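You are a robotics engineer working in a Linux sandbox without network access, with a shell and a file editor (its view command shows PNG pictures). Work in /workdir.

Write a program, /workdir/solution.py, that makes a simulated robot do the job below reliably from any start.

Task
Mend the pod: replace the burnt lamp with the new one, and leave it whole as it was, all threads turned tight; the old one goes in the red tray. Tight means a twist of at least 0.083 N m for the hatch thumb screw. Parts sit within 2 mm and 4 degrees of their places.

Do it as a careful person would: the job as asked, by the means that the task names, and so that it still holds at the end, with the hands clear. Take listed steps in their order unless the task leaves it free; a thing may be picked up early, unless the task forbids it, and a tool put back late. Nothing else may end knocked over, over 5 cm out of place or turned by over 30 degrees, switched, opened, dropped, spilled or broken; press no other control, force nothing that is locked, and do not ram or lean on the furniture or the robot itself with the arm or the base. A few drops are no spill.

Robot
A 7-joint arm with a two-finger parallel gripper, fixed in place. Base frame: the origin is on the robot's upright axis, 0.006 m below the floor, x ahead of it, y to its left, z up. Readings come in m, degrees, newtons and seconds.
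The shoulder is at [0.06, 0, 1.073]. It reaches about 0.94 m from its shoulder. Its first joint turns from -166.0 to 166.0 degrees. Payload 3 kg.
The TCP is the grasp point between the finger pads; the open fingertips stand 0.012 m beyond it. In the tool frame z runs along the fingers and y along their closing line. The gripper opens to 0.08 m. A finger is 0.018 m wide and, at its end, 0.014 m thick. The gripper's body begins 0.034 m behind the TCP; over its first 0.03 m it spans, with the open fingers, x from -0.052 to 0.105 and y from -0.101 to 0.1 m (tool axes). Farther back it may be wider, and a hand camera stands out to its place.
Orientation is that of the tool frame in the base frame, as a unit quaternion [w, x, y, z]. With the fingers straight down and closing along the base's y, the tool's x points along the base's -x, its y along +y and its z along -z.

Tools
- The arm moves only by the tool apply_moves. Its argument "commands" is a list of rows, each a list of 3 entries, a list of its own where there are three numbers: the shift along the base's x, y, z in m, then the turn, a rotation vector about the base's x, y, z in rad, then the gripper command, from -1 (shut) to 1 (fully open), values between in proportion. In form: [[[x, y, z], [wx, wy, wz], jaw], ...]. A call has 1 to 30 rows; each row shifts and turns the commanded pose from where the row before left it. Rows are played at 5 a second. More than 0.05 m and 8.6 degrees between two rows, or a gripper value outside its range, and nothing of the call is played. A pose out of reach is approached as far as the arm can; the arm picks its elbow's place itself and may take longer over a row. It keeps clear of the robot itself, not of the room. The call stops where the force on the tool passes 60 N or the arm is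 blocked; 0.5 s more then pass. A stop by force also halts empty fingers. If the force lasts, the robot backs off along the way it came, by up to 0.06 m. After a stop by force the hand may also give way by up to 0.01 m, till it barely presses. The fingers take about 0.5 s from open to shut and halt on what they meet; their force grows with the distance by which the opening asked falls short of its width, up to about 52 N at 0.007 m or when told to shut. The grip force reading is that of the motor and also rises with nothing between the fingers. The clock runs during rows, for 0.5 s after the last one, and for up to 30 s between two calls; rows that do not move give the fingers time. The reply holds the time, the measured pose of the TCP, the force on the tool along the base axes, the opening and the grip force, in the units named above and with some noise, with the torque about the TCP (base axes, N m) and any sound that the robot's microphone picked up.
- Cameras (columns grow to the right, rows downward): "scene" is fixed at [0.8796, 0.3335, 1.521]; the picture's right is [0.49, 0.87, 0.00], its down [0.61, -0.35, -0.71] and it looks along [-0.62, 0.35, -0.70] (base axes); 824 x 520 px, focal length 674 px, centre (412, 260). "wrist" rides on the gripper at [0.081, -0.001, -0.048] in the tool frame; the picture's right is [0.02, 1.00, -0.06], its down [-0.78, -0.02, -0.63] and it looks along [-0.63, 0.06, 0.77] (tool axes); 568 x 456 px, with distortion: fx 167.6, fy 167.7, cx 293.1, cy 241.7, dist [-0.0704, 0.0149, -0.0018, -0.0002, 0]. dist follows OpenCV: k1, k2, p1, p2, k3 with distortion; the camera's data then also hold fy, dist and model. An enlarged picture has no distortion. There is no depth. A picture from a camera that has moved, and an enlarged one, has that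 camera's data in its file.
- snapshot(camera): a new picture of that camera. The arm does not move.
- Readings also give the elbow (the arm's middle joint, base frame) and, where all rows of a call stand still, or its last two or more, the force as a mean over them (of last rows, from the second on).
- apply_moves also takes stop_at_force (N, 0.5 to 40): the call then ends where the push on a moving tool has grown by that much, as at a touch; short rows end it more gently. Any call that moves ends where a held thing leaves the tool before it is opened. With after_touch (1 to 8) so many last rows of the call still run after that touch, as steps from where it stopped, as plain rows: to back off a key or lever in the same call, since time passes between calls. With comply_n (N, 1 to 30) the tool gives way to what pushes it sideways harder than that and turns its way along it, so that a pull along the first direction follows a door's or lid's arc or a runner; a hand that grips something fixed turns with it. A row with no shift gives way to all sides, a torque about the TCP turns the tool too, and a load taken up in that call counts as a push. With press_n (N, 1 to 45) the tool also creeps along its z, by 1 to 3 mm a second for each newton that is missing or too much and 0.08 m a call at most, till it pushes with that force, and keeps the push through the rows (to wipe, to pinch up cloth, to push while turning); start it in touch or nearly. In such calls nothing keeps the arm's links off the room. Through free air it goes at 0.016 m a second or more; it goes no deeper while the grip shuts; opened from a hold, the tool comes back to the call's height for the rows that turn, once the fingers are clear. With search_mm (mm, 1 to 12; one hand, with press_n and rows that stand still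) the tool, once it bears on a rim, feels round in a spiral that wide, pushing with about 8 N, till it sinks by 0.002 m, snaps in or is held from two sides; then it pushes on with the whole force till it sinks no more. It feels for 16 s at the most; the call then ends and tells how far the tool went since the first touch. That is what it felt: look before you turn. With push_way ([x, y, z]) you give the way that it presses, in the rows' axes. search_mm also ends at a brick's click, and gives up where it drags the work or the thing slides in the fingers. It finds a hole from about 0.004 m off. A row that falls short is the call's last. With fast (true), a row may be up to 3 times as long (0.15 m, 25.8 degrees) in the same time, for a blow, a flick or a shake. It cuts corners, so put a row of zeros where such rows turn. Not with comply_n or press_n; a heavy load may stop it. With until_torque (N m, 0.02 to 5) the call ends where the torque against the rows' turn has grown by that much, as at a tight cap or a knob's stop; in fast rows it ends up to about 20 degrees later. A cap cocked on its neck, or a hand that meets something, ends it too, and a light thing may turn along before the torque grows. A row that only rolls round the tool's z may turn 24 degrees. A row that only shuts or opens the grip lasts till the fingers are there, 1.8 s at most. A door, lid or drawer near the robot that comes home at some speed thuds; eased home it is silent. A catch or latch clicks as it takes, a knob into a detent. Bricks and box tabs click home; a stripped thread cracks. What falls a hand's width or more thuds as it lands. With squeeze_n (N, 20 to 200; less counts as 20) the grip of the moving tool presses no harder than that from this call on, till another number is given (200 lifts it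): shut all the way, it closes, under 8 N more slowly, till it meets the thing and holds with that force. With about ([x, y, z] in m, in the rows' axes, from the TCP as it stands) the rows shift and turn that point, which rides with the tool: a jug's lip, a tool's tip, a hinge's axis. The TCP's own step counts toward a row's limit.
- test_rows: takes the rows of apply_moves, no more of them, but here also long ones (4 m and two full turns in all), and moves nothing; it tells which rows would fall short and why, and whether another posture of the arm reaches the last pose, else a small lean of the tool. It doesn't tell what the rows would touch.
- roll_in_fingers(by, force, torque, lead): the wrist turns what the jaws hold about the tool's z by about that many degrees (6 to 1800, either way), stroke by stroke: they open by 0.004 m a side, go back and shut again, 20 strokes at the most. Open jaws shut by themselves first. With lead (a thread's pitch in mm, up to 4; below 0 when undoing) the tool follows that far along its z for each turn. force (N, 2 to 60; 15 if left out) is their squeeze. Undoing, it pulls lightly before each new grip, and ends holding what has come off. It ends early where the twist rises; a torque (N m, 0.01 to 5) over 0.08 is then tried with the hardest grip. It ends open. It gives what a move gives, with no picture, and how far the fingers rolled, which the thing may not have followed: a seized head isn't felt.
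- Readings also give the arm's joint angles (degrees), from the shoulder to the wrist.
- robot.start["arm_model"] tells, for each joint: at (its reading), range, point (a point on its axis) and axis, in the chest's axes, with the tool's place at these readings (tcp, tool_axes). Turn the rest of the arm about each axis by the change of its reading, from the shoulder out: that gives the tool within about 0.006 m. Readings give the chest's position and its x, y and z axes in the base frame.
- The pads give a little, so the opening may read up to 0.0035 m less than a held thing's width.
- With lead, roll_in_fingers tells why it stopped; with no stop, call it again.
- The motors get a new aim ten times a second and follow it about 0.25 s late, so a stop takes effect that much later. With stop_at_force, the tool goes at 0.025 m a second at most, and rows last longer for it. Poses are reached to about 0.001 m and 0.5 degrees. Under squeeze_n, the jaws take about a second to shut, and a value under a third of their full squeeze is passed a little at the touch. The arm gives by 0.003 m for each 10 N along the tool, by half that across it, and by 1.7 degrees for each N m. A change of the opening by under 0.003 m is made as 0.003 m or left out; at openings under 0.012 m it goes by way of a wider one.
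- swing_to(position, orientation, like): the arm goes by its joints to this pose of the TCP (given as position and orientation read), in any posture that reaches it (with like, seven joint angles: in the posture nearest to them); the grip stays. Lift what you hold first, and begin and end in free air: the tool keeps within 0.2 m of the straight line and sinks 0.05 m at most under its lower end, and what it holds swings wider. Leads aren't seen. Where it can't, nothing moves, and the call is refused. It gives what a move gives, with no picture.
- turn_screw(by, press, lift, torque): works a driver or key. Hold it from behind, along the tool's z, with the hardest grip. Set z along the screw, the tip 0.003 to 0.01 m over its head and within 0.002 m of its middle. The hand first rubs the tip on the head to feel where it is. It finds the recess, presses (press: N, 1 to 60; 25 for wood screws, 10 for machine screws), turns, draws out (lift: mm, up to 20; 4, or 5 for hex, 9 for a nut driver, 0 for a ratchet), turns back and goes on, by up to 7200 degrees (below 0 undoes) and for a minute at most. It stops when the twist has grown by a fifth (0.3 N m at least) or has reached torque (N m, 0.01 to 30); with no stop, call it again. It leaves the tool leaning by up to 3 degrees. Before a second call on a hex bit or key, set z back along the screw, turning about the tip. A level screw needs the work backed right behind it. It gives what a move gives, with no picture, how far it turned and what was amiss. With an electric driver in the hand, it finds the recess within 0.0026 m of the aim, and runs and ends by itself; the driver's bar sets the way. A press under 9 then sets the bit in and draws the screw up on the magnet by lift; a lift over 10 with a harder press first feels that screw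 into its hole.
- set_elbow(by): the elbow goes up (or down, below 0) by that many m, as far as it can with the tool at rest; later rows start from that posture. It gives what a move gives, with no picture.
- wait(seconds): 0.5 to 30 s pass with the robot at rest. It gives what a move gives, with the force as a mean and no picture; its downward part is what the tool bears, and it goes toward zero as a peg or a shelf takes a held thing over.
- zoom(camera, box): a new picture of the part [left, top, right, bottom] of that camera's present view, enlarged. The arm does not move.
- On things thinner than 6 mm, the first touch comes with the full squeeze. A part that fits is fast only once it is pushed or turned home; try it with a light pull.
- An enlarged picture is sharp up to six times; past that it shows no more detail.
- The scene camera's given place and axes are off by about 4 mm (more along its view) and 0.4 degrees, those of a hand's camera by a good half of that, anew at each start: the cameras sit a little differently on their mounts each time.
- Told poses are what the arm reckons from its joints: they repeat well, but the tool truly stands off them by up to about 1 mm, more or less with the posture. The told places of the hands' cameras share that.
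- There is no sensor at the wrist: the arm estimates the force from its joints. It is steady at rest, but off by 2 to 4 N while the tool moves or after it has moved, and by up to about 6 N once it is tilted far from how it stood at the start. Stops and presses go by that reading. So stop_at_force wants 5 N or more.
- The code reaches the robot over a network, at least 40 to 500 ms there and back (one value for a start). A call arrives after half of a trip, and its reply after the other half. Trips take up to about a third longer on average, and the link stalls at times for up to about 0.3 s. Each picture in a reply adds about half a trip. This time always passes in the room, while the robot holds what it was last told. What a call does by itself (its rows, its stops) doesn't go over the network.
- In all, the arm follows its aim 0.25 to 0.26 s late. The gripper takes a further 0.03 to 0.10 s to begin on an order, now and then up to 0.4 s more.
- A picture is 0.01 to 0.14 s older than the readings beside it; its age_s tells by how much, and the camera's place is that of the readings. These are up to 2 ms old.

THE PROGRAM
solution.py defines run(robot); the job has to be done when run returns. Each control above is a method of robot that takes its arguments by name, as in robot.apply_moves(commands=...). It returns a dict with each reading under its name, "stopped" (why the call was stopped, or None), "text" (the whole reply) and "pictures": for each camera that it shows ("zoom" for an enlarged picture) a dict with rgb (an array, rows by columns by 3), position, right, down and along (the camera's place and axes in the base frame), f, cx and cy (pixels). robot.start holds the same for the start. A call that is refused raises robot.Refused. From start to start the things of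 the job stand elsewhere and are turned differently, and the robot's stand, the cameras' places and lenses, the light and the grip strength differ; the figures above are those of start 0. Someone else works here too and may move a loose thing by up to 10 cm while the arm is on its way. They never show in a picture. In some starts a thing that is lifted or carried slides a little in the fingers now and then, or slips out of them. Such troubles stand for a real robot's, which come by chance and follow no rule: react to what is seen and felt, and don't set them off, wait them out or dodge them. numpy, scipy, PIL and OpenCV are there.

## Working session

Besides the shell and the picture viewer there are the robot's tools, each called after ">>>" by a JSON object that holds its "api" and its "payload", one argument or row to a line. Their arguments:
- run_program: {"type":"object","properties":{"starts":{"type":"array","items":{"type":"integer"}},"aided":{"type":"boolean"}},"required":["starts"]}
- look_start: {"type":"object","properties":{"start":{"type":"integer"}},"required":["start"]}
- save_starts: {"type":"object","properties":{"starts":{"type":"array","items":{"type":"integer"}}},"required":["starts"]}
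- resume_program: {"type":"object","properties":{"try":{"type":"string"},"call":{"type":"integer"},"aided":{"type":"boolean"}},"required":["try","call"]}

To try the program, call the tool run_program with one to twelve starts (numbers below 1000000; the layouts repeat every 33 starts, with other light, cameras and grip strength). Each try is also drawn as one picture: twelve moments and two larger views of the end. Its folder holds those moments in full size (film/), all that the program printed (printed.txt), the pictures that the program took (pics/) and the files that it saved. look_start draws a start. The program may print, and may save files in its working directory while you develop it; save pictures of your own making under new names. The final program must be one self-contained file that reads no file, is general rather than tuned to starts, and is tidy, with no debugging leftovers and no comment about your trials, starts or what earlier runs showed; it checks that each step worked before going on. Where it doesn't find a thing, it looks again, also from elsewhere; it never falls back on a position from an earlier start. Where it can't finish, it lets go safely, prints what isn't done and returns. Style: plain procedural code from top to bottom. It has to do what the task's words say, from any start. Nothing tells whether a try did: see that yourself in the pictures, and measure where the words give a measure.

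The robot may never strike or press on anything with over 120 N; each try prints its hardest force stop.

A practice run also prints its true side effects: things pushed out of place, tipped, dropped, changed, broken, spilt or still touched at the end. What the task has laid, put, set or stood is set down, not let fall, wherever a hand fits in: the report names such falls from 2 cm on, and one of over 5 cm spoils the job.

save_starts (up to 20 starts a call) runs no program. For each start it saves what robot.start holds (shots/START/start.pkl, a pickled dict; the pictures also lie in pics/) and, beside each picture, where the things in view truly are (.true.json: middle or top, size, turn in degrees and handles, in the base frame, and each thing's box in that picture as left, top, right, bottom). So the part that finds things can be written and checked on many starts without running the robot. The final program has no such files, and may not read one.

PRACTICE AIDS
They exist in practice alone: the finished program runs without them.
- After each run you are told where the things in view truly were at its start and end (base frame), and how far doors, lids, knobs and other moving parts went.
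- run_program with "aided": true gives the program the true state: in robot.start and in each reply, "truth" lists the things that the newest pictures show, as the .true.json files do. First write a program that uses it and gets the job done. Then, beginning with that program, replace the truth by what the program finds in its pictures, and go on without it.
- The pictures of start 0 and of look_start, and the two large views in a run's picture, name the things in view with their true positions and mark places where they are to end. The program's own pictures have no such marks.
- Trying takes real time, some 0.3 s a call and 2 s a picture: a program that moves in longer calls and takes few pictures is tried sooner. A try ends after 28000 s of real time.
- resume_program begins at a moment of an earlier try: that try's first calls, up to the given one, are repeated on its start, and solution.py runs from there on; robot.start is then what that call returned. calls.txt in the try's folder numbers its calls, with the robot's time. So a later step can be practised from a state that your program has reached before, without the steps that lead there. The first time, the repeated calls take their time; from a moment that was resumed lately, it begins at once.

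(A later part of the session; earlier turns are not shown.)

```bash
cd /workdir && wc -l src/*.py && cat src/1_shapes.py src/2_vision.py
```

```text
  180 src/1_shapes.py
  211 src/2_vision.py
  143 src/3_motion.py
  342 src/4_find.py
  350 src/5_steps.py
 1226 total
"""Mend the pod: swap its burnt lamp for the new one and close it up again.

Things are found by their colours, then measured by fitting the outlines of
their parts to the pictures. Poses are 4 x 4 matrices in the base frame.
"""
import cv2
import numpy as np
from scipy.ndimage import gaussian_filter1d
from scipy.spatial.transform import Rotation

MM = 0.001
UP = np.array([0.0, 0.0, 1.0])
JOB = {}    # the robot, its last reading and what has been measured so far


# ---------------------------------------------------------------- geometry

def pose(position=(0, 0, 0), rotation=np.eye(3)):
    T = np.eye(4)
    T[:3, :3], T[:3, 3] = rotation, position
    return T


def turn(vector):
    return Rotation.from_rotvec(vector).as_matrix()


def turn_between(A, B):
    return Rotation.from_matrix(B[:3, :3] @ A[:3, :3].T).as_rotvec()


def nudge(step):
    return pose(step[:3], turn(step[3:6]))


def level_pose(position, yaw):
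    return pose(position, turn(yaw * UP))


def raised(T, height):
    return pose(height * UP) @ T


def swung(T, pivot, vector):
    return pose(pivot, turn(vector)) @ pose(-pivot) @ T


def inverse(T):
    return np.linalg.inv(T)


def carry(T, points):
    return np.asarray(points) @ T[:3, :3].T + T[:3, 3]


def length(vectors):
    return np.linalg.norm(vectors, axis=-1)


def yaw_of(T):
    return np.arctan2(T[1, 0], T[0, 0])


def tilt_of(T):
    return np.degrees(np.arccos(np.clip(T[2, 2], -1, 1)))


def apart(A, B):
    return length(A[:3, 3] - B[:3, 3])


def hidden_by(box, eye, points):
    """Whether the line from the eye to each point passes through the box."""
    way = points - eye + 1e-12
    a, b = (box.min(0) - eye) / way, (box.max(0) - eye) / way
    enter, leave = np.minimum(a, b).max(-1), np.maximum(a, b).min(-1)
    return (enter < leave) & (enter < 1) & (leave > 0)


# ------------------------------------------------------------------ shapes
# Given in mm; their common scale is measured on the pod. The pod's and the
# hatch's origin is the middle of the hatch's top, with x towards the nose.
# The origin of a lamp, the block or the tray is the middle of its foot.

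def corners(xs, ys, zs):
    return np.array([[x, y, z] for x in xs for y in ys for z in zs]) * MM


def both(value):
    return -value, value


def ring(x, radius, z, count=24):
    angles = np.arange(count) * 2 * np.pi / count
    return np.c_[x + radius * np.cos(angles), radius * np.sin(angles), np.full(count, z)] * MM


def part(tint, *points, facing=None, behind=()):
    """A convex part that has more of the tint than what is round it."""
    return {"tint": tint, "points": np.vstack(points), "facing": facing, "behind": behind}


def placed(parts, offset):
    return [dict(piece, points=piece["points"] + offset) for piece in parts]


def band(xs):
    parts = [part("red", corners(xs, both(13.63), [0]), facing=UP)]
    for side in both(1):
        knee = corners(xs, [side * 24.18], [-10.66])
        parts.append(part("red", corners(xs, [side * 13.63], [0]), knee, facing=(0, side * 0.7, 0.7)))
        parts.append(part("red", corners(xs, [side * 24.18], [-38]), knee, facing=(0, side, 0)))
    return parts


TINTS = {"red": (1, -1, 0), "yellow": (0.3, 0.7, -1), "green": (-1, 1, 0), "blue": (-1, 0, 1),
         "sky": (0, -1, 1), "pale": (-0.7, 0, 1), "dark": (-0.33, -0.34, -0.33), "dull": (-1, 0, 0)}
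PAINT = {"white": (220, 210, 180), "brown": (165, 105, 70), "brass": (225, 160, 55),
         "black": (48, 45, 42), "blue": (55, 100, 175), "wood": (200, 160, 108), "table": (85, 110, 85)}

HULL = corners((-112, 108), both(21), (-50, -4))
HULL_ROOM = corners((-136, 126), both(26), (-63, 1))
HANDLE_ROOM = corners((-44, 8), both(7), (1, 13))
SCREW_ROOM = corners((29, 45), both(8), (1, 17))
BANDS = band((65.05, 71.56)) + band((-77.25, -70.87))
STAND = [part("dark", corners((-81.88, 80.93), both(40.12), (-70.8, -62.1)), behind=[HULL_ROOM])]
HANDLE = [part("red", corners((-43.45, 7.92), both(6.08), [0]), corners((-42.75, -0.51), both(6.29), [12.14]),
               behind=[SCREW_ROOM])]
WINDOWS = [part("blue", corners((x, x + 11.29), [side * 24.07], (-22.23, -15.79)), facing=(0, side, 0))
           for side in both(1) for x in -46.63 + 17.34 * np.arange(4)]
POST = [part("dark", ring(36.75, 2.52, -5.31), facing=UP)]
SOCKET = [part("dark", corners(both(17.24), both(6.69), (-7.5, 0))),
          part("yellow", corners(both(9.47), both(1.74), (0, 4.3)), corners(both(7.88), both(0.3), [6.5]))]
SCREW = [part("yellow", ring(0, 7.62, -7.4), ring(0, 7.62, -0.8), ring(0, 6.9, 0))]
LAMP_BODY = corners(both(17.22), both(7.57), (0, 12.25))
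BULBS = [part("sky", ring(x, 2.7, 12.25, 12), ring(x, 2.3, 14.8, 12), ring(x, 1.2, 16.4, 12))
         for x in (-10.61, 0, 10.61)]
NEW_LAMP = [part("green", LAMP_BODY)] + BULBS
BURNT_LAMP = [part("dull", LAMP_BODY)]
BURNT_IN_BAY = [part("dark", LAMP_BODY), part("red", LAMP_BODY)]
SHELL = [part("pale", corners(both(56.5), both(13.5), [0]), corners(both(56.5), both(24), (-24.7, -10.6)),
              behind=[corners((side * 50, side * 60), both(26), (-30, 2)) for side in both(1)])]

SCREW_TOP = np.array([37.0, 0, 11.2]) * MM      # in the pod, screwed home
SEAT = np.array([-15.26, 0, -23.2]) * MM        # the lamp's foot in the pod
LAMP_MIDDLE = np.array([0, 0, 6.1]) * MM
BOARD_TOP = np.array([0, 0, -73.2]) * MM        # under the pod
BOARD_THICKNESS = 8.5 * MM
HATCH_DEPTH = 24.7 * MM
HANDLE_WIDTH, SCREW_WIDTH = 12.4 * MM, 15.2 * MM
LAMP_WIDTH, LAMP_LENGTH = 15.1 * MM, 34.4 * MM
THREAD_PITCH = 0.8 * MM
FINGERTIP = 12.7 * MM                           # beyond the TCP
HATCH = HANDLE + WINDOWS + SHELL + placed(SCREW, SCREW_TOP)

# For finding a thing: spots of colour to start from, and points with their paint.
POD_LOOKS = {
    "seeds": [("blue", np.array([116, 0, -14]) * MM)],
    "solid": HULL,
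    "marks": [("white", corners((-83, -63, 60, 79), (-8, 0, 8), [0])),
              ("white", corners((-100, 95), (-6, 0, 6), [-3])),
              ("brown", corners((-74, 68.3), (-8, 0, 8), [0])),
              ("black", corners(np.linspace(-72, 72, 7), both(35), [-62])),
              ("black", corners((-129, -123), both(5), [-13])),
              ("blue", corners((114, 118), both(4), [-15])),
              ("wood", corners(np.linspace(-100, 100, 7), both(52), [-73]))]}
SHUT_POD_LOOKS = {
    "seeds": POD_LOOKS["seeds"] + [("yellow", SCREW_TOP - 3 * MM * UP)],
    "solid": HULL,
    "marks": POD_LOOKS["marks"] + [("white", corners(np.linspace(-50, 50, 6), both(17), [-3])),
                                   ("white", corners((19, 53), [0], [0])),
                                   ("brown", corners(np.linspace(-38, -4, 6), [0], [10])),
                                   ("brass", ring(37, 2, 10, 4))]}


def hatch_looks(ground):
    return {"seeds": [("red", np.array([-19, 0, 8]) * MM), ("yellow", SCREW_TOP - 3 * MM * UP)],
            "solid": corners(both(56), both(22), (-24, -7)),
            "marks": SHUT_POD_LOOKS["marks"][-4:] + [(ground, corners(np.linspace(-50, 50, 5), both(31), [-24.7])),
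                                                     (ground, corners(both(68), both(12), [-24.7]))]}


# ---------------------------------------------------------------- pictures

def view_of(picture, on_hand):
    rgb = cv2.GaussianBlur(np.asarray(picture["rgb"], np.float32), (0, 0), 0.8)
    return {"told": pose(picture["position"], np.c_[picture["right"], picture["down"], picture["along"]]),
            "focal": np.array([picture["f"], picture.get("fy", picture["f"])], float),
            "centre": np.array([picture["cx"], picture["cy"]]) - 0.5,
            "dist": picture.get("dist"),
            "log": np.log(rgb + 12),
            "hand": hand() if on_hand else None,
            "width": JOB["reading"]["width"]}


def camera_of(view):
    return view["told"] if view["hand"] is None else view["told"] @ JOB["mount"]


def pixels(view, points, camera=None):
    seen = carry(inverse(camera_of(view) if camera is None else camera), points)
    flat = seen[..., :2] / np.maximum(seen[..., 2:], 1e-4)
    if view["dist"] is not None:
        square = (flat ** 2).sum(-1, keepdims=True).clip(0, 4)
        flat = flat * (1 + view["dist"][0] * square + view["dist"][1] * square ** 2)
    return flat * view["focal"] + view["centre"]


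def on_level(view, uv, height):
    """Where the rays through these pixels come down to that height."""
    bent = flat = (np.asarray(uv, float) - view["centre"]) / view["focal"]
    for _ in range(0 if view["dist"] is None else 12):
        square = (flat ** 2).sum(-1, keepdims=True).clip(0, 4)
        flat = bent / (1 + view["dist"][0] * square + view["dist"][1] * square ** 2)
    camera = camera_of(view)
    way = flat @ camera[:3, :2].T + camera[:3, 2]
    return camera[:3, 3] + way * ((height - camera[2, 3]) / np.minimum(way[..., 2], -1e-3))[..., None]


def in_picture(view, uv, margin=0):
    rows, columns = view["log"].shape[:2]
    return (uv >= margin).all(-1) & (uv <= [columns - 1 - margin, rows - 1 - margin]).all(-1)


def colours_at(view, uv):
    grid = uv.clip(-10, 5000).astype(np.float32).reshape(-1, uv.shape[-2], 2)
    found = cv2.remap(view["log"], grid, None, cv2.INTER_LINEAR, borderMode=cv2.BORDER_REPLICATE)
    return found.reshape(uv.shape[:-1] + (3,))


def hand_boxes(width):
    """The fingers, the gripper's body and its camera as boxes in the tool frame."""
    half = width / 2 / MM
    pads = [corners(both(9.5), (side * half, side * (half + 15)), (-9, 12.7)) for side in both(1)]
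    shanks = [corners(both(10.5), (side * (half + 5), side * (half + 27)), (-34, -5)) for side in both(1)]
    return pads + shanks + [corners(both(30), both(102), (-150, -36)), corners((-52, 0), both(21), (-150, -38)),
                            corners((0, 106), both(24), (-100, -33))]


def behind_hand(view, points):
    if view["hand"] is None:
        return np.zeros(points.shape[:-1], bool)
    to_tool = inverse(view["hand"])
    eye, points = carry(to_tool, camera_of(view)[:3, 3]), carry(to_tool, points)
    return np.any([hidden_by(box, eye, points) for box in hand_boxes(view["width"] - 1.5 * MM)[:5]], 0)


def spots(view, tint, count=30):
    """The pixels where a patch stands out most by this tint."""
    image = view["log"] @ np.float32(TINTS[tint])
    blurs = [cv2.GaussianBlur(image, (0, 0), sigma) for sigma in (2, 4, 8, 16, 32)]
    best = np.max([fine - coarse for fine, coarse in zip(blurs, blurs[1:])], 0)
    rows, columns = np.nonzero(best == cv2.dilate(best, np.ones((9, 9))))
    order = np.argsort(-best[rows, columns])[:count]
    return np.c_[columns, rows][order]


def likeness(view, looks, places, turns):
    """How well the picture agrees with a thing's paint, for many poses of it (1 at best)."""
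    blend = np.array([[0.2, 1, 0], [0.2, -1, 1], [0.2, 0, -1]])
    marks = np.vstack([points for _, points in looks["marks"]]) * JOB["size"]
    paint = np.log([np.add(PAINT[name], 12) for name, points in looks["marks"] for _ in points]) @ blend
    uv = pixels(view, places[..., None, :] + marks @ np.swapaxes(turns, -1, -2))
    eye = (camera_of(view)[:3, 3] - places)[..., None, :] @ turns
    open_to_view = ~hidden_by(looks["solid"] * JOB["size"], eye, marks)
    weight = (open_to_view & in_picture(view, uv))[..., None] + 1e-9
    found = colours_at(view, uv) @ blend
    found, paint = (weight * (c - (weight * c).sum(-2, keepdims=True) / weight.sum(-2, keepdims=True))
                    for c in (found, paint))
    match = 2 * (found * paint).sum((-1, -2)) / ((found ** 2 + paint ** 2).sum((-1, -2)) + 1e-6)
    return match * np.sqrt(weight.sum((-1, -2)) / np.maximum(open_to_view.sum(-1), 1))


def search(view, looks, heights):
    """Likely poses of an upright thing with its origin at one of the heights: (likeness, pose), best first."""
    turns = turn(np.radians(np.arange(0, 360, 6))[:, None] * UP)
    found = []
    for tint, anchor in looks["seeds"]:
        anchor = anchor * JOB["size"]
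        for uv in spots(view, tint):
            places = on_level(view, uv, np.asarray(heights) + anchor[2])[:, None] - turns @ anchor
            score = likeness(view, looks, places, turns)
            i, j = np.unravel_index(score.argmax(), score.shape)
            found.append((score[i, j], pose(places[i, j], turns[j])))
    found.sort(key=lambda item: -item[0])
    return sorted((polish([view], looks, T, 0.0) for _, T in found[:6]), key=lambda item: -item[0])


def polish(views, looks, T, rise):
    """Shifts and turns a pose a little, and lifts it by up to about rise, to where it looks most alike."""
    dice = np.random.default_rng(0)
    sight = T[:3, 3] - camera_of(views[0])[:3, 3]
    for spread in (1, 1, 0.5, 0.5, 0.25):
        steps = np.vstack([np.zeros(4), dice.normal(0, spread, (300, 4))])
        places = T[:3, 3] + steps[:, :3] * [3 * MM, 3 * MM, 0] + steps[:, 2:3] * rise * sight / sight[2]
        turns = turn((yaw_of(T) + 0.05 * steps[:, 3:]) * UP)
        score = np.mean([likeness(view, looks, places, turns) for view in views], 0)
        T = pose(places[score.argmax()], turns[score.argmax()])
    return score.max(), T


def outline(view, T, piece):
    """Points on the visible outline of a part (in the thing's frame), with their outward normals in the picture."""
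    camera, points = camera_of(view), piece["points"] * JOB["size"]
    eye = carry(inverse(T), camera[:3, 3])
    towards = eye - points.mean(0)
    if carry(inverse(camera) @ T, points)[:, 2].min() < 0.01 or (
            piece["facing"] is not None and towards @ piece["facing"] < 0.25 * length(towards)):
        return np.zeros((0, 3)), np.zeros((0, 2))
    uv = pixels(view, carry(T, points))
    order = cv2.convexHull(uv.astype(np.float32), returnPoints=False)[:, 0]
    samples, normals = [np.zeros((0, 3))], [np.zeros((0, 2))]
    for i, j in zip(order, np.roll(order, -1)):
        side = uv[j] - uv[i]
        if length(side) > 1.5:
            count = int(np.clip(length(side) / 6, 1, 16))
            samples.append(points[i] + (np.arange(count)[:, None] + 0.5) / count * (points[j] - points[i]))
            normals.append(np.tile([side[1], -side[0]] / length(side), (count, 1)))
    samples, normals = np.vstack(samples), np.vstack(normals)
    seen = in_picture(view, pixels(view, carry(T, samples)), 4) & ~behind_hand(view, carry(T, samples))
    for box in piece["behind"]:
        seen &= ~hidden_by(box * JOB["size"], eye, samples)
    return samples[seen], normals[seen]


def edges(view, T, parts, reach):
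    """For each outline point the nearest strong edge: points, normals, edge pixels, found or not, pixels a metre."""
    result = []
    for piece in parts:
        samples, normals = outline(view, T, piece)
        if not len(samples):
            continue
        uv = pixels(view, carry(T, samples))
        scale = view["focal"][0] / length(carry(T, samples) - camera_of(view)[:3, 3])
        span = int(max(4, reach * scale.mean())) + 2
        steps = np.arange(-span, span + 0.1, 0.5)
        profile = colours_at(view, uv[:, None] + normals[:, None] * steps[:, None]) @ np.float32(TINTS[piece["tint"]])
        fall = -6 * gaussian_filter1d(profile, 1.5, order=1, mode="nearest")
        peak = np.argmax((fall * (1 - 0.5 * (steps / span) ** 2))[:, 1:-1], 1) + 1
        before, top, after = (fall[np.arange(len(peak)), peak + k] for k in (-1, 0, 1))
        at = steps[peak] + np.clip(0.25 * (before - after) / np.minimum(before - 2 * top + after, -1e-6), -0.75, 0.75)
        result.append((samples, normals, uv + normals * at[:, None], (top > 0.08) & (np.abs(at) < span - 1), scale))
    return [np.concatenate(column) for column in zip(*result)]


# How freely a fit may shift (m) and turn (rad) a thing along and about its own axes.
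FIXED = (1e-7,) * 6
UPRIGHT_SHIFT = (1e-7, 1e-7, 0.01, 1e-6, 1e-6, 1e-6)
IN_FINGERS = (0.01, 0.001, 0.01, 0.001, 0.02, 0.005)
SLIDES = (0.01, 0.01, 1e-6, 1e-6, 1e-6, 0.1)
STANDS = (0.01, 0.01, 0.01, 1e-6, 1e-6, 0.1)
TUMBLES = (0.01, 0.01, 0.01, 0.1, 0.1, 0.1)


def fit(views, T, parts, freedom, reach=4 * MM, calibrate=False):
    """Moves a pose till the parts' outlines lie on the pictures' edges; gives it and the share that then do.

    With calibrate, the hand camera's seat and the things' size are fitted along with it.
    """
    count = 13 if calibrate else 6
    stiffness = 1 / np.r_[freedom, [0.5 * MM] * 3, [0.001] * 3, 0.01][:count] ** 2
    moved, share = np.zeros(count), 0.0
    for width in np.r_[np.geomspace(reach, 0.7 * MM, 7), 0.7 * MM, 0.7 * MM]:
        slopes, misses, scales, total = [], [], [], 0
        for view in views:
            columns = edges(view, T, parts, width)
            if not columns:
                continue
            total += len(columns[0])
            samples, normals, targets, _, scale = (column[columns[3]] for column in columns)
            tried = []
            for step in np.vstack([np.zeros(13), 1e-6 * np.eye(13)[:count]]):
                uv = pixels(view, carry(T @ nudge(step), samples * (1 + step[12])), camera_of(view) @ nudge(step[6:]))
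                tried.append(((uv - targets) * normals).sum(1))
            misses.append(tried[0])
            slopes.append((np.array(tried[1:]) - tried[0]).T / 1e-6)
            scales.append(scale)
        if sum(map(len, misses)) < 8:
            return T, 0.0
        slopes, misses, scales = np.vstack(slopes), np.concatenate(misses), np.concatenate(scales)
        step = np.zeros(count)
        for k in range(10):
            weighted = slopes.T / (1 + ((misses + slopes @ step) / np.maximum(0.5, width * scales * 0.65 ** k)) ** 2)
            step = -np.linalg.solve(weighted @ slopes + np.diag(stiffness), weighted @ misses + stiffness * moved)
        T = T @ nudge(step)
        moved[:6] += step[:6]
        if calibrate:
            JOB["mount"] = JOB["mount"] @ nudge(step[6:])
            JOB["size"] *= 1 + step[12]
        share = (np.abs(misses + slopes @ step) < np.maximum(1.0, 0.35 * MM * scales)).sum() / total
    return T, share
```

```bash
cd /workdir && cat src/3_motion.py src/4_find.py
```

```text
# ------------------------------------------------------------------ moving

def call(control, **arguments):
    JOB["reading"] = getattr(JOB["robot"], control)(**arguments)
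    JOB["heard"] += "".join(line for line in JOB["reading"]["text"].splitlines() if "heard" in line)
    return JOB["reading"]


def hand():
    w, x, y, z = JOB["reading"]["orientation"]
    return pose(JOB["reading"]["position"], Rotation.from_quat([x, y, z, w]).as_matrix())


def fingers_down(position, yaw):
    """The tool upright, with its x (the camera's side) at this yaw."""
    return pose(position, turn(yaw * UP) @ np.diag([1.0, -1.0, -1.0]))


def outward(position):
    way = (position - JOB["shoulder"]) * [1, 1, 0]
    return way / length(way)


def bearing(position):
    return np.arctan2(*outward(position)[1::-1])


def spare_reach(T):
    """How much farther the arm could stretch at this pose of the tool."""
    wrist = T[:3, 3] - 0.207 * T[:3, 2] - JOB["shoulder"]
    along = wrist @ T[:3, 2]
    return 0.716 - np.hypot(along, length(wrist - along * T[:3, 2]) - 0.088)


def leaned(T, most=30):
    """The pose with the fingers pointing outward just enough for the arm to reach it."""
    for _ in range(4 * most):
        if spare_reach(T) < 0:
            T = swung(T, T[:3, 3], np.radians(0.25) * np.cross(outward(T[:3, 3]), UP))
    return T


def pulled_in(T):
    for _ in range(200):
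        if spare_reach(T) < 0:
            T = pose(-2 * MM * outward(T[:3, 3])) @ T
    return T


def lean_and_yaw(T):
    """The tool's lean as a rotation vector, and its yaw in the range that the last joint can follow."""
    axis = np.cross(-UP, T[:3, 2])
    lean = axis * np.arctan2(length(axis), -T[2, 2]) / max(length(axis), 1e-9)
    lowest = bearing(T[:3, 3]) - np.radians(315)
    return lean, lowest + (yaw_of(turn(-lean) @ T[:3, :3]) - lowest) % (2 * np.pi)


def wrist_allows(T):
    return -285 < np.degrees(lean_and_yaw(T)[1] - bearing(T[:3, 3])) < 15


def follow(poses, rest=0, **options):
    """Plays one row a pose, and rest still rows; False where a force or the arm's reach ended it early."""
    poses = list(poses) + [poses[-1]] * rest
    for first in range(0, len(poses), 30):
        batch = poses[first:first + 30]
        rows = [[(B[:3, 3] - A[:3, 3]).tolist(), turn_between(A, B).tolist(), JOB["jaw"]]
                for A, B in zip([JOB["aim"]] + batch, batch)]
        reading = call("apply_moves", commands=rows, **options)
        cut_short = bool(reading["stopped"]) or "out of reach" in reading["text"]
        JOB["aim"] = hand() if cut_short or "press_n" in options else batch[-1]
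        if cut_short:
            return False
    return True


def path(start, goal, step):
    (lean0, yaw0), (lean1, yaw1) = lean_and_yaw(start), lean_and_yaw(goal)
    count = int(max(apart(start, goal) / step, (abs(yaw1 - yaw0) + length(lean1 - lean0)) / 0.13)) + 1
    return [pose(start[:3, 3] + t * (goal[:3, 3] - start[:3, 3]), turn(lean0 + t * (lean1 - lean0)))
            @ fingers_down((0, 0, 0), yaw0 + t * (yaw1 - yaw0)) for t in np.arange(1, count + 1) / count]


def move(goal, step=0.02, rest=1):
    return follow(path(JOB["aim"], goal, step), rest)


def feel(goal, step=1.5 * MM, force=6):
    """Moves slowly to the goal; True where it touched something on the way."""
    return not follow(path(JOB["aim"], goal, step), stop_at_force=force)


def settle(goal, within=0.3 * MM):
    """Moves to a pose in free air and works off the small error that the joints' friction leaves."""
    for _ in range(5):
        if not move(goal, rest=2) or (apart(hand(), goal) < within and length(turn_between(hand(), goal)) < 0.006):
            break
        JOB["aim"] = pose(goal[:3, 3] + 0.45 * (hand()[:3, 3] - goal[:3, 3]),
                          turn(0.45 * turn_between(goal, hand())) @ goal[:3, :3])


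def travel(goal, headroom=0.05):
    """Goes up over the pod's top, across, and down to the goal."""
    height = JOB["pod"][2, 3] + headroom
    start, poses = JOB["aim"], []
    for corner in [raised(T, max(0.0, height - T[2, 3])) for T in (start, goal)] + [goal]:
        poses += [pulled_in(T) for T in path(start, corner, 0.025)]
        start = corner
    return follow(poses + [goal], rest=1)


def open_to(width):
    JOB["jaw"] = float(min(1.0, width / 0.04 - 1))
    follow([JOB["aim"]], rest=1)


def shut():
    JOB["jaw"] = -1.0
    follow([JOB["aim"]], rest=1, squeeze_n=20)
    follow([JOB["aim"]], rest=1, squeeze_n=200)


def press(force):
    follow([JOB["aim"]] * 6, press_n=force)


def holds(width):
    return -4 * MM < JOB["reading"]["width"] - width * JOB["size"] < 2.5 * MM


def snapshot(camera):
    return view_of(JOB["robot"].snapshot(camera=camera)["pictures"][camera], camera == "wrist")


def close_up(point, radius):
    """An enlarged picture from the hand camera of what lies round a point."""
    lens = dict(JOB["lens"], told=hand() @ inverse(JOB["lens"]["hand"]) @ JOB["lens"]["told"])
    half = np.clip(lens["focal"][0] * radius / length(point - camera_of(lens)[:3, 3]), 40, 180)
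    u, v = pixels(lens, point).clip(half, np.array(lens["log"].shape[1::-1]) - half)
    box = [int(u - half), int(v - half), int(u + half), int(v + half)]
    return view_of(JOB["robot"].zoom(camera="wrist", box=box)["pictures"]["zoom"], True)


# ---------------------------------------------------------- finding things

def on(T, point):
    """The pose T shifted to a point of its shape."""
    return T @ pose(np.asarray(point) * JOB["size"])


def over_pod(x, y, z, yaw=0):
    """The tool upright at a place given in mm from the pod's origin, turned by yaw degrees from its nose."""
    return fingers_down(carry(JOB["pod"], np.array([x, y, z]) * MM), yaw_of(JOB["pod"]) + np.radians(yaw))


def board_height():
    return on(JOB["pod"], BOARD_TOP)[2, 3]


def grounds():
    return [("wood", board_height()), ("table", board_height() - BOARD_THICKNESS)]


def overview(point, height=0.19):
    """A wide picture from high over a point, with the camera on the robot's side."""
    above = np.r_[point[:2], JOB["pod"][2, 3] + height] + 0.02 * outward(point)
    travel(pulled_in(fingers_down(above, bearing(point) - np.radians(160))), headroom=0.1)
    return snapshot("wrist")


def two_views(point, radius):
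    views = []
    for yaw in bearing(point) - np.radians([130, 20]):
        above = np.r_[point[:2], JOB["pod"][2, 3] + 0.05]
        travel(pulled_in(fingers_down(above, yaw) @ pose((-0.03, 0, 0))))
        views.append(close_up(point, radius))
    return views


def lookouts(point):
    return [point] + [carry(JOB["pod"], (x, y, 0)) for x, y in ((0.2, -0.08), (0, -0.1), (-0.2, -0.04), (0, 0.1))]


def spot_pod():
    """The shut pod's pose to a few mm, from the scene camera and then from above."""
    for attempt in range(5):
        if attempt:
            aside = swung(JOB["aim"], JOB["shoulder"], 0.35 * attempt * (-1) ** attempt * UP)
            move(pose((0.4 - length((aside[:3, 3] - JOB["shoulder"])[:2])) * outward(aside[:3, 3])) @ aside)
        for camera in ("scene", "wrist"):
            first = snapshot(camera)
            T = search(first, SHUT_POD_LOOKS, camera_of(first)[2, 3] - np.geomspace(0.15, 1.4, 45))[0][1]
            score, JOB["pod"] = polish([first], SHUT_POD_LOOKS, T, 0.015)
            if score < 0.8:
                continue
            second = overview(JOB["pod"][:3, 3])
            T = search(second, SHUT_POD_LOOKS, JOB["pod"][2, 3] + np.linspace(-0.06, 0.06, 13))[0][1]
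            score, JOB["pod"] = polish([second], SHUT_POD_LOOKS, T, 0.004)
            if score > 0.8:
                return True
    return False


def survey():
    """Measures the shut pod from all sides, which also gives its size and the hand camera's true seat."""
    parts = BANDS + STAND + HANDLE + WINDOWS + placed(SCREW, SCREW_TOP)
    for _ in range(3):
        JOB.update(mount=np.eye(4), size=1.0)
        if not spot_pod():
            return False
        views = [close_up(JOB["pod"][:3, 3] - 0.03 * UP, 0.13)]
        for x, y, z, yaw, pitch in ((20, 0, 55, -180, 0), (0, 0, 45, -90, 0), (0, -30, 50, -90, -25),
                                    (0, 0, 45, 45, 0), (-50, 0, 80, 0, 0), (0, 0, 45, 0, 0)):
            T = pulled_in(over_pod(x, y, z, yaw) @ pose(rotation=turn((0, np.radians(pitch), 0))))
            if wrist_allows(T):
                move(T, rest=2)
                views.append(close_up(carry(JOB["pod"], (0.012, 0, 0)), 0.065))
            if len(views) == 2:
                JOB["pod"] = fit(views, JOB["pod"], parts, STANDS, 12 * MM)[0]
        for reach in (8 * MM, 3 * MM):
            JOB["pod"] = fit(views, JOB["pod"], parts, STANDS, reach, calibrate=True)[0]
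        if min(fit([view], JOB["pod"], parts, FIXED, MM)[1] for view in views) > 0.5:
            JOB["leaflet"] = leaflet_points(overview(JOB["pod"][:3, 3]))
            return True
        move(raised(JOB["aim"], 0.15))
    return False


def see_pod(parts, x=0):
    """Goes over the pod and measures where it stands now; searches for it where it has been moved."""
    for attempt in range(4):
        travel(pulled_in(over_pod(x, 0, 60 if JOB["jaw"] == -1 else 45)))
        if follow_pod(parts):
            return True
        view = overview(lookouts(JOB["pod"][:3, 3])[attempt])
        score, T = search(view, POD_LOOKS, [JOB["pod"][2, 3]])[0]
        if score > 0.7:
            JOB["pod"] = T
    return False


def follow_pod(parts):
    """Measures the pod from where the hand is, if it has shifted by no more than a few mm."""
    JOB["view"] = close_up(carry(JOB["pod"], (0.012, 0, 0)), 0.075)
    T, share = max((fit([JOB["view"]], JOB["pod"], BANDS + STAND + parts, SLIDES, reach) for reach in (2 * MM, 7 * MM)),
                   key=lambda result: result[1])
    if share > 0.55:
        JOB["pod"] = T
    return share > 0.55


def see_screw(view):
    """How far the thumb screw's top is above where it sits when screwed home, or None."""
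    fits = [fit([view], raised(on(JOB["pod"], SCREW_TOP), height), SCREW, UPRIGHT_SHIFT, 2 * MM)
            for height in np.arange(0, 13, 3) * MM]
    T, share = max(fits, key=lambda result: result[1])
    return T[2, 3] - on(JOB["pod"], SCREW_TOP)[2, 3] if share > 0.5 else None


def chroma(view, points):
    colours = colours_at(view, pixels(view, points))
    return np.stack([colours[..., 0] - colours[..., 1], colours[..., 1] - colours[..., 2]], -1)


def off_wood(view, points):
    """How the colour at these points differs from that of the board round the pod."""
    wood = chroma(view, carry(JOB["pod"], corners(np.linspace(-120, 120, 25), (-70, -60, -50, 50), [-73])))
    return chroma(view, points) - np.median(wood, 0)


def behind_pod(view, points):
    to_pod = inverse(JOB["pod"])
    eye, points = carry(to_pod, camera_of(view)[:3, 3]), carry(to_pod, points)
    return hidden_by(HULL_ROOM * 1.1, eye, points) | hidden_by(corners(both(90), both(45), (-80, -60)), eye, points)


def behind_leaflet(view, point):
    way = camera_of(view)[:3, 3] - point
    return (length(np.cross(JOB["leaflet"] - point, way / length(way))) < 8 * MM).any()


def leaflet_points(view):
    """Points on the leaflet: a steep wall from where its paper begins behind the pod."""
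    away = JOB["pod"][:3, 1] * np.sign(JOB["pod"][:3, 1] @ outward(JOB["pod"][:3, 3]))
    points = [np.zeros((0, 3))]
    for x in np.arange(-0.3, 0.35, 0.008):
        line = on(JOB["pod"], BOARD_TOP + (x, 0, -BOARD_THICKNESS))[:3, 3] + np.arange(0.02, 0.3, 0.002)[:, None] * away
        tint = off_wood(view, line)
        paper = (tint[:, 0] > -0.33) & (tint[:, 0] < 0) & (tint[:, 1] < -0.17) & ~behind_pod(view, line)
        starts = np.nonzero(np.convolve(paper, np.ones(7), "valid") == 7)[0]
        if len(starts):
            points.append(line[starts[0]] + np.arange(0, 0.2, 0.01)[:, None] * (UP + 0.35 * away))
    return np.vstack(points)


def patches(view, mask, near, lengths, widths):
    """The mask's patches of that size (mm) on the level of a point, nearest first: (pose, half sides)."""
    found = []
    for shape in cv2.findContours(mask.astype(np.uint8), cv2.RETR_EXTERNAL, cv2.CHAIN_APPROX_NONE)[0]:
        if len(shape) > 12 and in_picture(view, shape, 1).all():
            middle, sides, angle = cv2.minAreaRect(np.float32(on_level(view, shape[:, 0], near[2])[:, :2] / MM))
            if lengths[0] < max(sides) < lengths[1] and widths[0] < min(sides) < widths[1]:
                T = level_pose(np.r_[np.array(middle) * MM, near[2]], np.radians(angle + 90 * (sides[1] > sides[0])))
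                found.append((T, np.sort(sides)[::-1] * MM / 2))
    return sorted(found, key=lambda item: length(item[0][:3, 3] - near))


def see_tray(view):
    """Notes the pose of the red tray's rim and its half sides, where the picture shows them."""
    near = np.r_[JOB["pod"][:2, 3], board_height() + 12 * MM]
    for T, half_sides in patches(view, view["log"] @ np.float32(TINTS["red"]) > 0.85, near, (70, 125), (55, 105)):
        if apart(T, JOB["pod"]) < 0.6:
            JOB["tray"], JOB["tray sides"] = T, half_sides
            return True
    return False


def find_tray():
    near = JOB["tray"][:3, 3] if "tray" in JOB else JOB["pod"][:3, 3]
    return any(see_tray(overview(lookout)) for lookout in lookouts(near))


def in_bay(point):
    return (np.abs(carry(inverse(JOB["pod"]), point)) < np.array([58, 24, 35]) * MM * JOB["size"]).all()


def lamp_parts(point, burnt):
    return (BURNT_IN_BAY if in_bay(point) else BURNT_LAMP) if burnt else NEW_LAMP


def lamp_patches(view, near, burnt):
    """The patches on a point's level that have a lamp's colour and size, the likeliest first."""
    red, green, blue = np.moveaxis(view["log"], -1, 0)
    if burnt:
        masks = [(np.abs(red - green - 0.4) < 0.3) & (red < np.log(level)) for level in (70, 90, 115)]
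    else:
        masks = [(green - red > level) & (green - blue > level - 0.15) for level in (0.55, 0.42, 0.3, 0.15)]
    masks = [cv2.morphologyEx(mask.astype(np.uint8), cv2.MORPH_CLOSE, np.ones((3, 3))) for mask in masks]
    found = [item for mask in masks for item in patches(view, mask, near, (24, 55), (10, 32))]
    return sorted(found, key=lambda item: length(item[0][:3, 3] - near)) if burnt else found


def measure_lamp(views, near, burnt):
    """The pose of a lamp that two pictures show, however it lies, and the share of its outline that fits."""
    found = [[item for item in lamp_patches(view, near, burnt) if length(item[0][:3, 3] - near) < 0.025] for view in views]
    if not all(found):
        return None, 0.0
    largest = [max(each, key=lambda item: item[1].prod())[0] for each in found]
    eyes = [camera_of(view)[:3, 3] for view in views]
    ways = [T[:3, 3] - eye for T, eye in zip(largest, eyes)]
    along = np.linalg.lstsq(np.c_[ways[0], -ways[1]], eyes[1] - eyes[0], rcond=None)[0][0]
    middle = level_pose(eyes[0] + along * ways[0], yaw_of(largest[0]))
    parts = lamp_parts(middle[:3, 3], burnt)
    upright = fit(views, on(middle, -LAMP_MIDDLE), parts, STANDS)
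    tumbled = max((fit(views, on(middle @ pose(rotation=turn((angle, 0, 0))), -LAMP_MIDDLE), parts, TUMBLES)
                   for angle in np.radians((-45, 0, 45, 90) if burnt else np.arange(0, 360, 45))),
                  key=lambda result: result[1])
    return upright if upright[1] > tumbled[1] - 0.12 else tumbled


def clutter_points(views, near):
    """Points on what stands round a place and is redder than the board, such as the screw's block."""
    points = np.r_[near[:2], board_height()] + corners(np.arange(-50, 51, 2), np.arange(-50, 51, 2), (6, 11, 15))
    inside = np.ones(len(points), bool)
    for view in views:
        red = chroma(view, points)[:, 0]
        inside &= in_picture(view, pixels(view, points)) & (red > np.median(np.r_[red[red > 0], 0.2]) + 0.11)
    return points[inside]


def find_lamp(near, burnt):
    """The pose of a lamp, wherever it is, or None."""
    for lookout in lookouts(near):
        view = overview(lookout, 0.13)
        places = [T[:3, 3] for T, _ in lamp_patches(view, np.r_[near[:2], board_height() + 5 * MM], burnt)
                  if spare_reach(leaned(fingers_down(T[:3, 3], 0))) >= 0 and not behind_leaflet(view, T[:3, 3])]
        seat = on(JOB["pod"], SEAT + LAMP_MIDDLE)[:3, 3]
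        inside = [T[:3, 3] for T, _ in lamp_patches(view, seat, burnt) if in_bay(T[:3, 3])]
        places = inside + [seat] + places if in_bay(np.r_[near[:2], seat[2]]) else places[:1] + inside + places
        for _ in range(3):
            if places:
                views = two_views(places[0], 0.055)
                T, share = measure_lamp(views, places[0], burnt)
                if share > 0.45:
                    JOB["clutter"] = clutter_points(views, T[:3, 3])
                    return T
                places = [place for place in places if length(place - places[0]) > 0.02]
    return None


def measure_hatch(guesses, parts):
    views = two_views(guesses[0][:3, 3] - 8 * MM * UP, 0.075)
    upright, tumbled = (max((fit(views, T, parts, freedom, 6 * MM) for T in guesses), key=lambda result: result[1])
                        for freedom in (STANDS, TUMBLES))
    T, share = upright if upright[1] > tumbled[1] - 0.08 else tumbled
    return T if share > 0.5 else None


def find_hatch(guess):
    """The pose of the hatch, which was last near that one, on the pod or beside it; or None."""
    if length(guess[:2, 3] - JOB["pod"][:2, 3]) < 0.025:
        T = measure_hatch([raised(JOB["pod"], height) for height in (0, 0.008, 0.016)], HANDLE + WINDOWS)
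    else:
        T = measure_hatch([level_pose(np.r_[guess[:2, 3], board_height() + HATCH_DEPTH], yaw_of(guess))], HATCH)
    for lookout in lookouts(guess[:3, 3]):
        if T is None:
            view = overview(lookout)
            found = [search(view, hatch_looks(name), [height + HATCH_DEPTH])[0] for name, height in grounds()]
            T = measure_hatch([max(found, key=lambda item: item[0])[1]], HATCH)
    return T


# ------------------------------------------------------- room for the hand

def filled(T, half_length, half_width, low, high):
    axes = [np.linspace(a, b, int((b - a) / (5 * MM)) + 2) / MM
            for a, b in (both(half_length), both(half_width), (low, high))]
    return carry(T, corners(*axes))


def obstacles():
    """Points on the open pod and on the other things that the hand must keep off."""
    xs = np.r_[np.linspace(-135, -57, 18), np.linspace(-55, 55, 20), np.linspace(57, 126, 20)][:, None]
    radii = 1.06 * np.interp(xs, (-135, -115, -114, -83, 81, 109, 110, 120, 126), (16, 12, 18, 24.2, 24.2, 18, 15, 10, 0))
    angles = np.radians(np.arange(-20, 201, 12))
    heights = np.minimum(radii * np.sin(angles) - 25, np.where(np.abs(xs) < 56, -17, 0))
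    hull = np.stack(np.broadcast_arrays(xs, radii * np.cos(angles), heights), -1).reshape(-1, 3) * MM
    stand = corners(np.linspace(-82, 82, 30), both(40), (-70, -62))
    post = corners((31, 43), both(6), [-5])
    points = [carry(JOB["pod"], np.vstack([hull, stand, post]) * JOB["size"]), JOB["leaflet"], JOB["clutter"]]
    if "tray" in JOB:
        points.append(filled(JOB["tray"], *JOB["tray sides"], 2 * MM, 3 * MM))
    if "hatch" in JOB:
        points.append(filled(JOB["hatch"], 58 * MM, 25 * MM, -20 * MM, 0))
        points.append(filled(JOB["hatch"], 46 * MM, 8 * MM, 12 * MM, 13 * MM))
    return np.vstack(points)


def gap_to(boxes, T, points):
    local = carry(inverse(T), points)
    return min(np.maximum(box.min(0) - local, local - box.max(0)).max(1).min() for box in boxes)


def free_spot(half_length, half_width, tool_height, wishes):
    """A pose on bare board near one of the wishes (x, y, yaw in the pod's frame) with room for the hand."""
    view, points = overview(JOB["pod"][:3, 3]), obstacles()
    footprint = corners(np.linspace(-half_length - 5, half_length + 5, 17),
                        np.linspace(-half_width - 5, half_width + 5, 9), [0])
    body = corners(both(half_length), both(half_width), (0, 40))
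    options = []
    for x, y, yaw in wishes:
        for shift in corners(np.arange(-60, 61, 10), np.arange(-60, 61, 4), [0]):
            T = on(JOB["pod"], BOARD_TOP) @ level_pose(np.array([x, y, 0]) * MM + shift, np.radians(yaw))
            stains = (length(off_wood(view, carry(T, footprint)) * [1, 0.6]) - 0.17).clip(0, 0.3)
            options.append((stains.mean() * 20 + length(shift) + 0.3 * length(T[:2, 3] - JOB["shoulder"][:2]), T))
    for _, T in sorted(options, key=lambda item: item[0]):
        tool = fingers_down(T[:3, 3] + tool_height * UP, yaw_of(T))
        if (spare_reach(tool) > 0 and wrist_allows(tool) and gap_to([body], T, points) > 6 * MM
                and gap_to(hand_boxes(0.045), tool, points) > 6 * MM):
            return T
    return None


def lamp_grip(lamp):
    """The least awkward pose of the tool for taking a lamp that lies about, and the width it meets; or None."""
    points, options = obstacles(), []
    foot = np.r_[on(lamp, LAMP_MIDDLE)[:2, 3], carry(lamp, LAMP_BODY * JOB["size"])[:, 2].min()]
    dice = np.random.default_rng(0)
    for quarter in range(4):
        width, along = np.roll([LAMP_WIDTH, LAMP_LENGTH], quarter)
        tries = dice.uniform(-1, 1, (900, 5)) * (dice.uniform(size=(900, 5)) < 0.6)
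        for shift, sink, pitch, roll, yaw in tries * [min(along / 2 - 2 * MM, 10 * MM), 3 * MM, 0.6, 0.2, 0.25]:
            T = (fingers_down(foot, yaw_of(lamp) + quarter * np.pi / 2) @ pose((shift, 0, abs(sink) - 6.5 * MM))
                 @ pose(rotation=turn((roll, pitch, yaw))) @ pose((0, 0, -FINGERTIP)))
            cost = quarter % 2 + 30 * abs(shift) + 50 * abs(sink) + 2 * abs(pitch) + 5 * abs(roll) + 3 * abs(yaw)
            options.append((cost, T, width, hand_boxes(width * JOB["size"] + 8 * MM)))
    options = [(T, width, boxes) for _, T, width, boxes in sorted(options, key=lambda item: item[0])
               if spare_reach(T) > 0 and wrist_allows(T) and carry(T, np.vstack(boxes))[:, 2].min() > foot[2] + 1.5 * MM]
    for room in (3 * MM, 1 * MM, -2 * MM):
        for T, width, boxes in options:
            if gap_to(boxes, T, points) > room:
                return T, width
    return None
```

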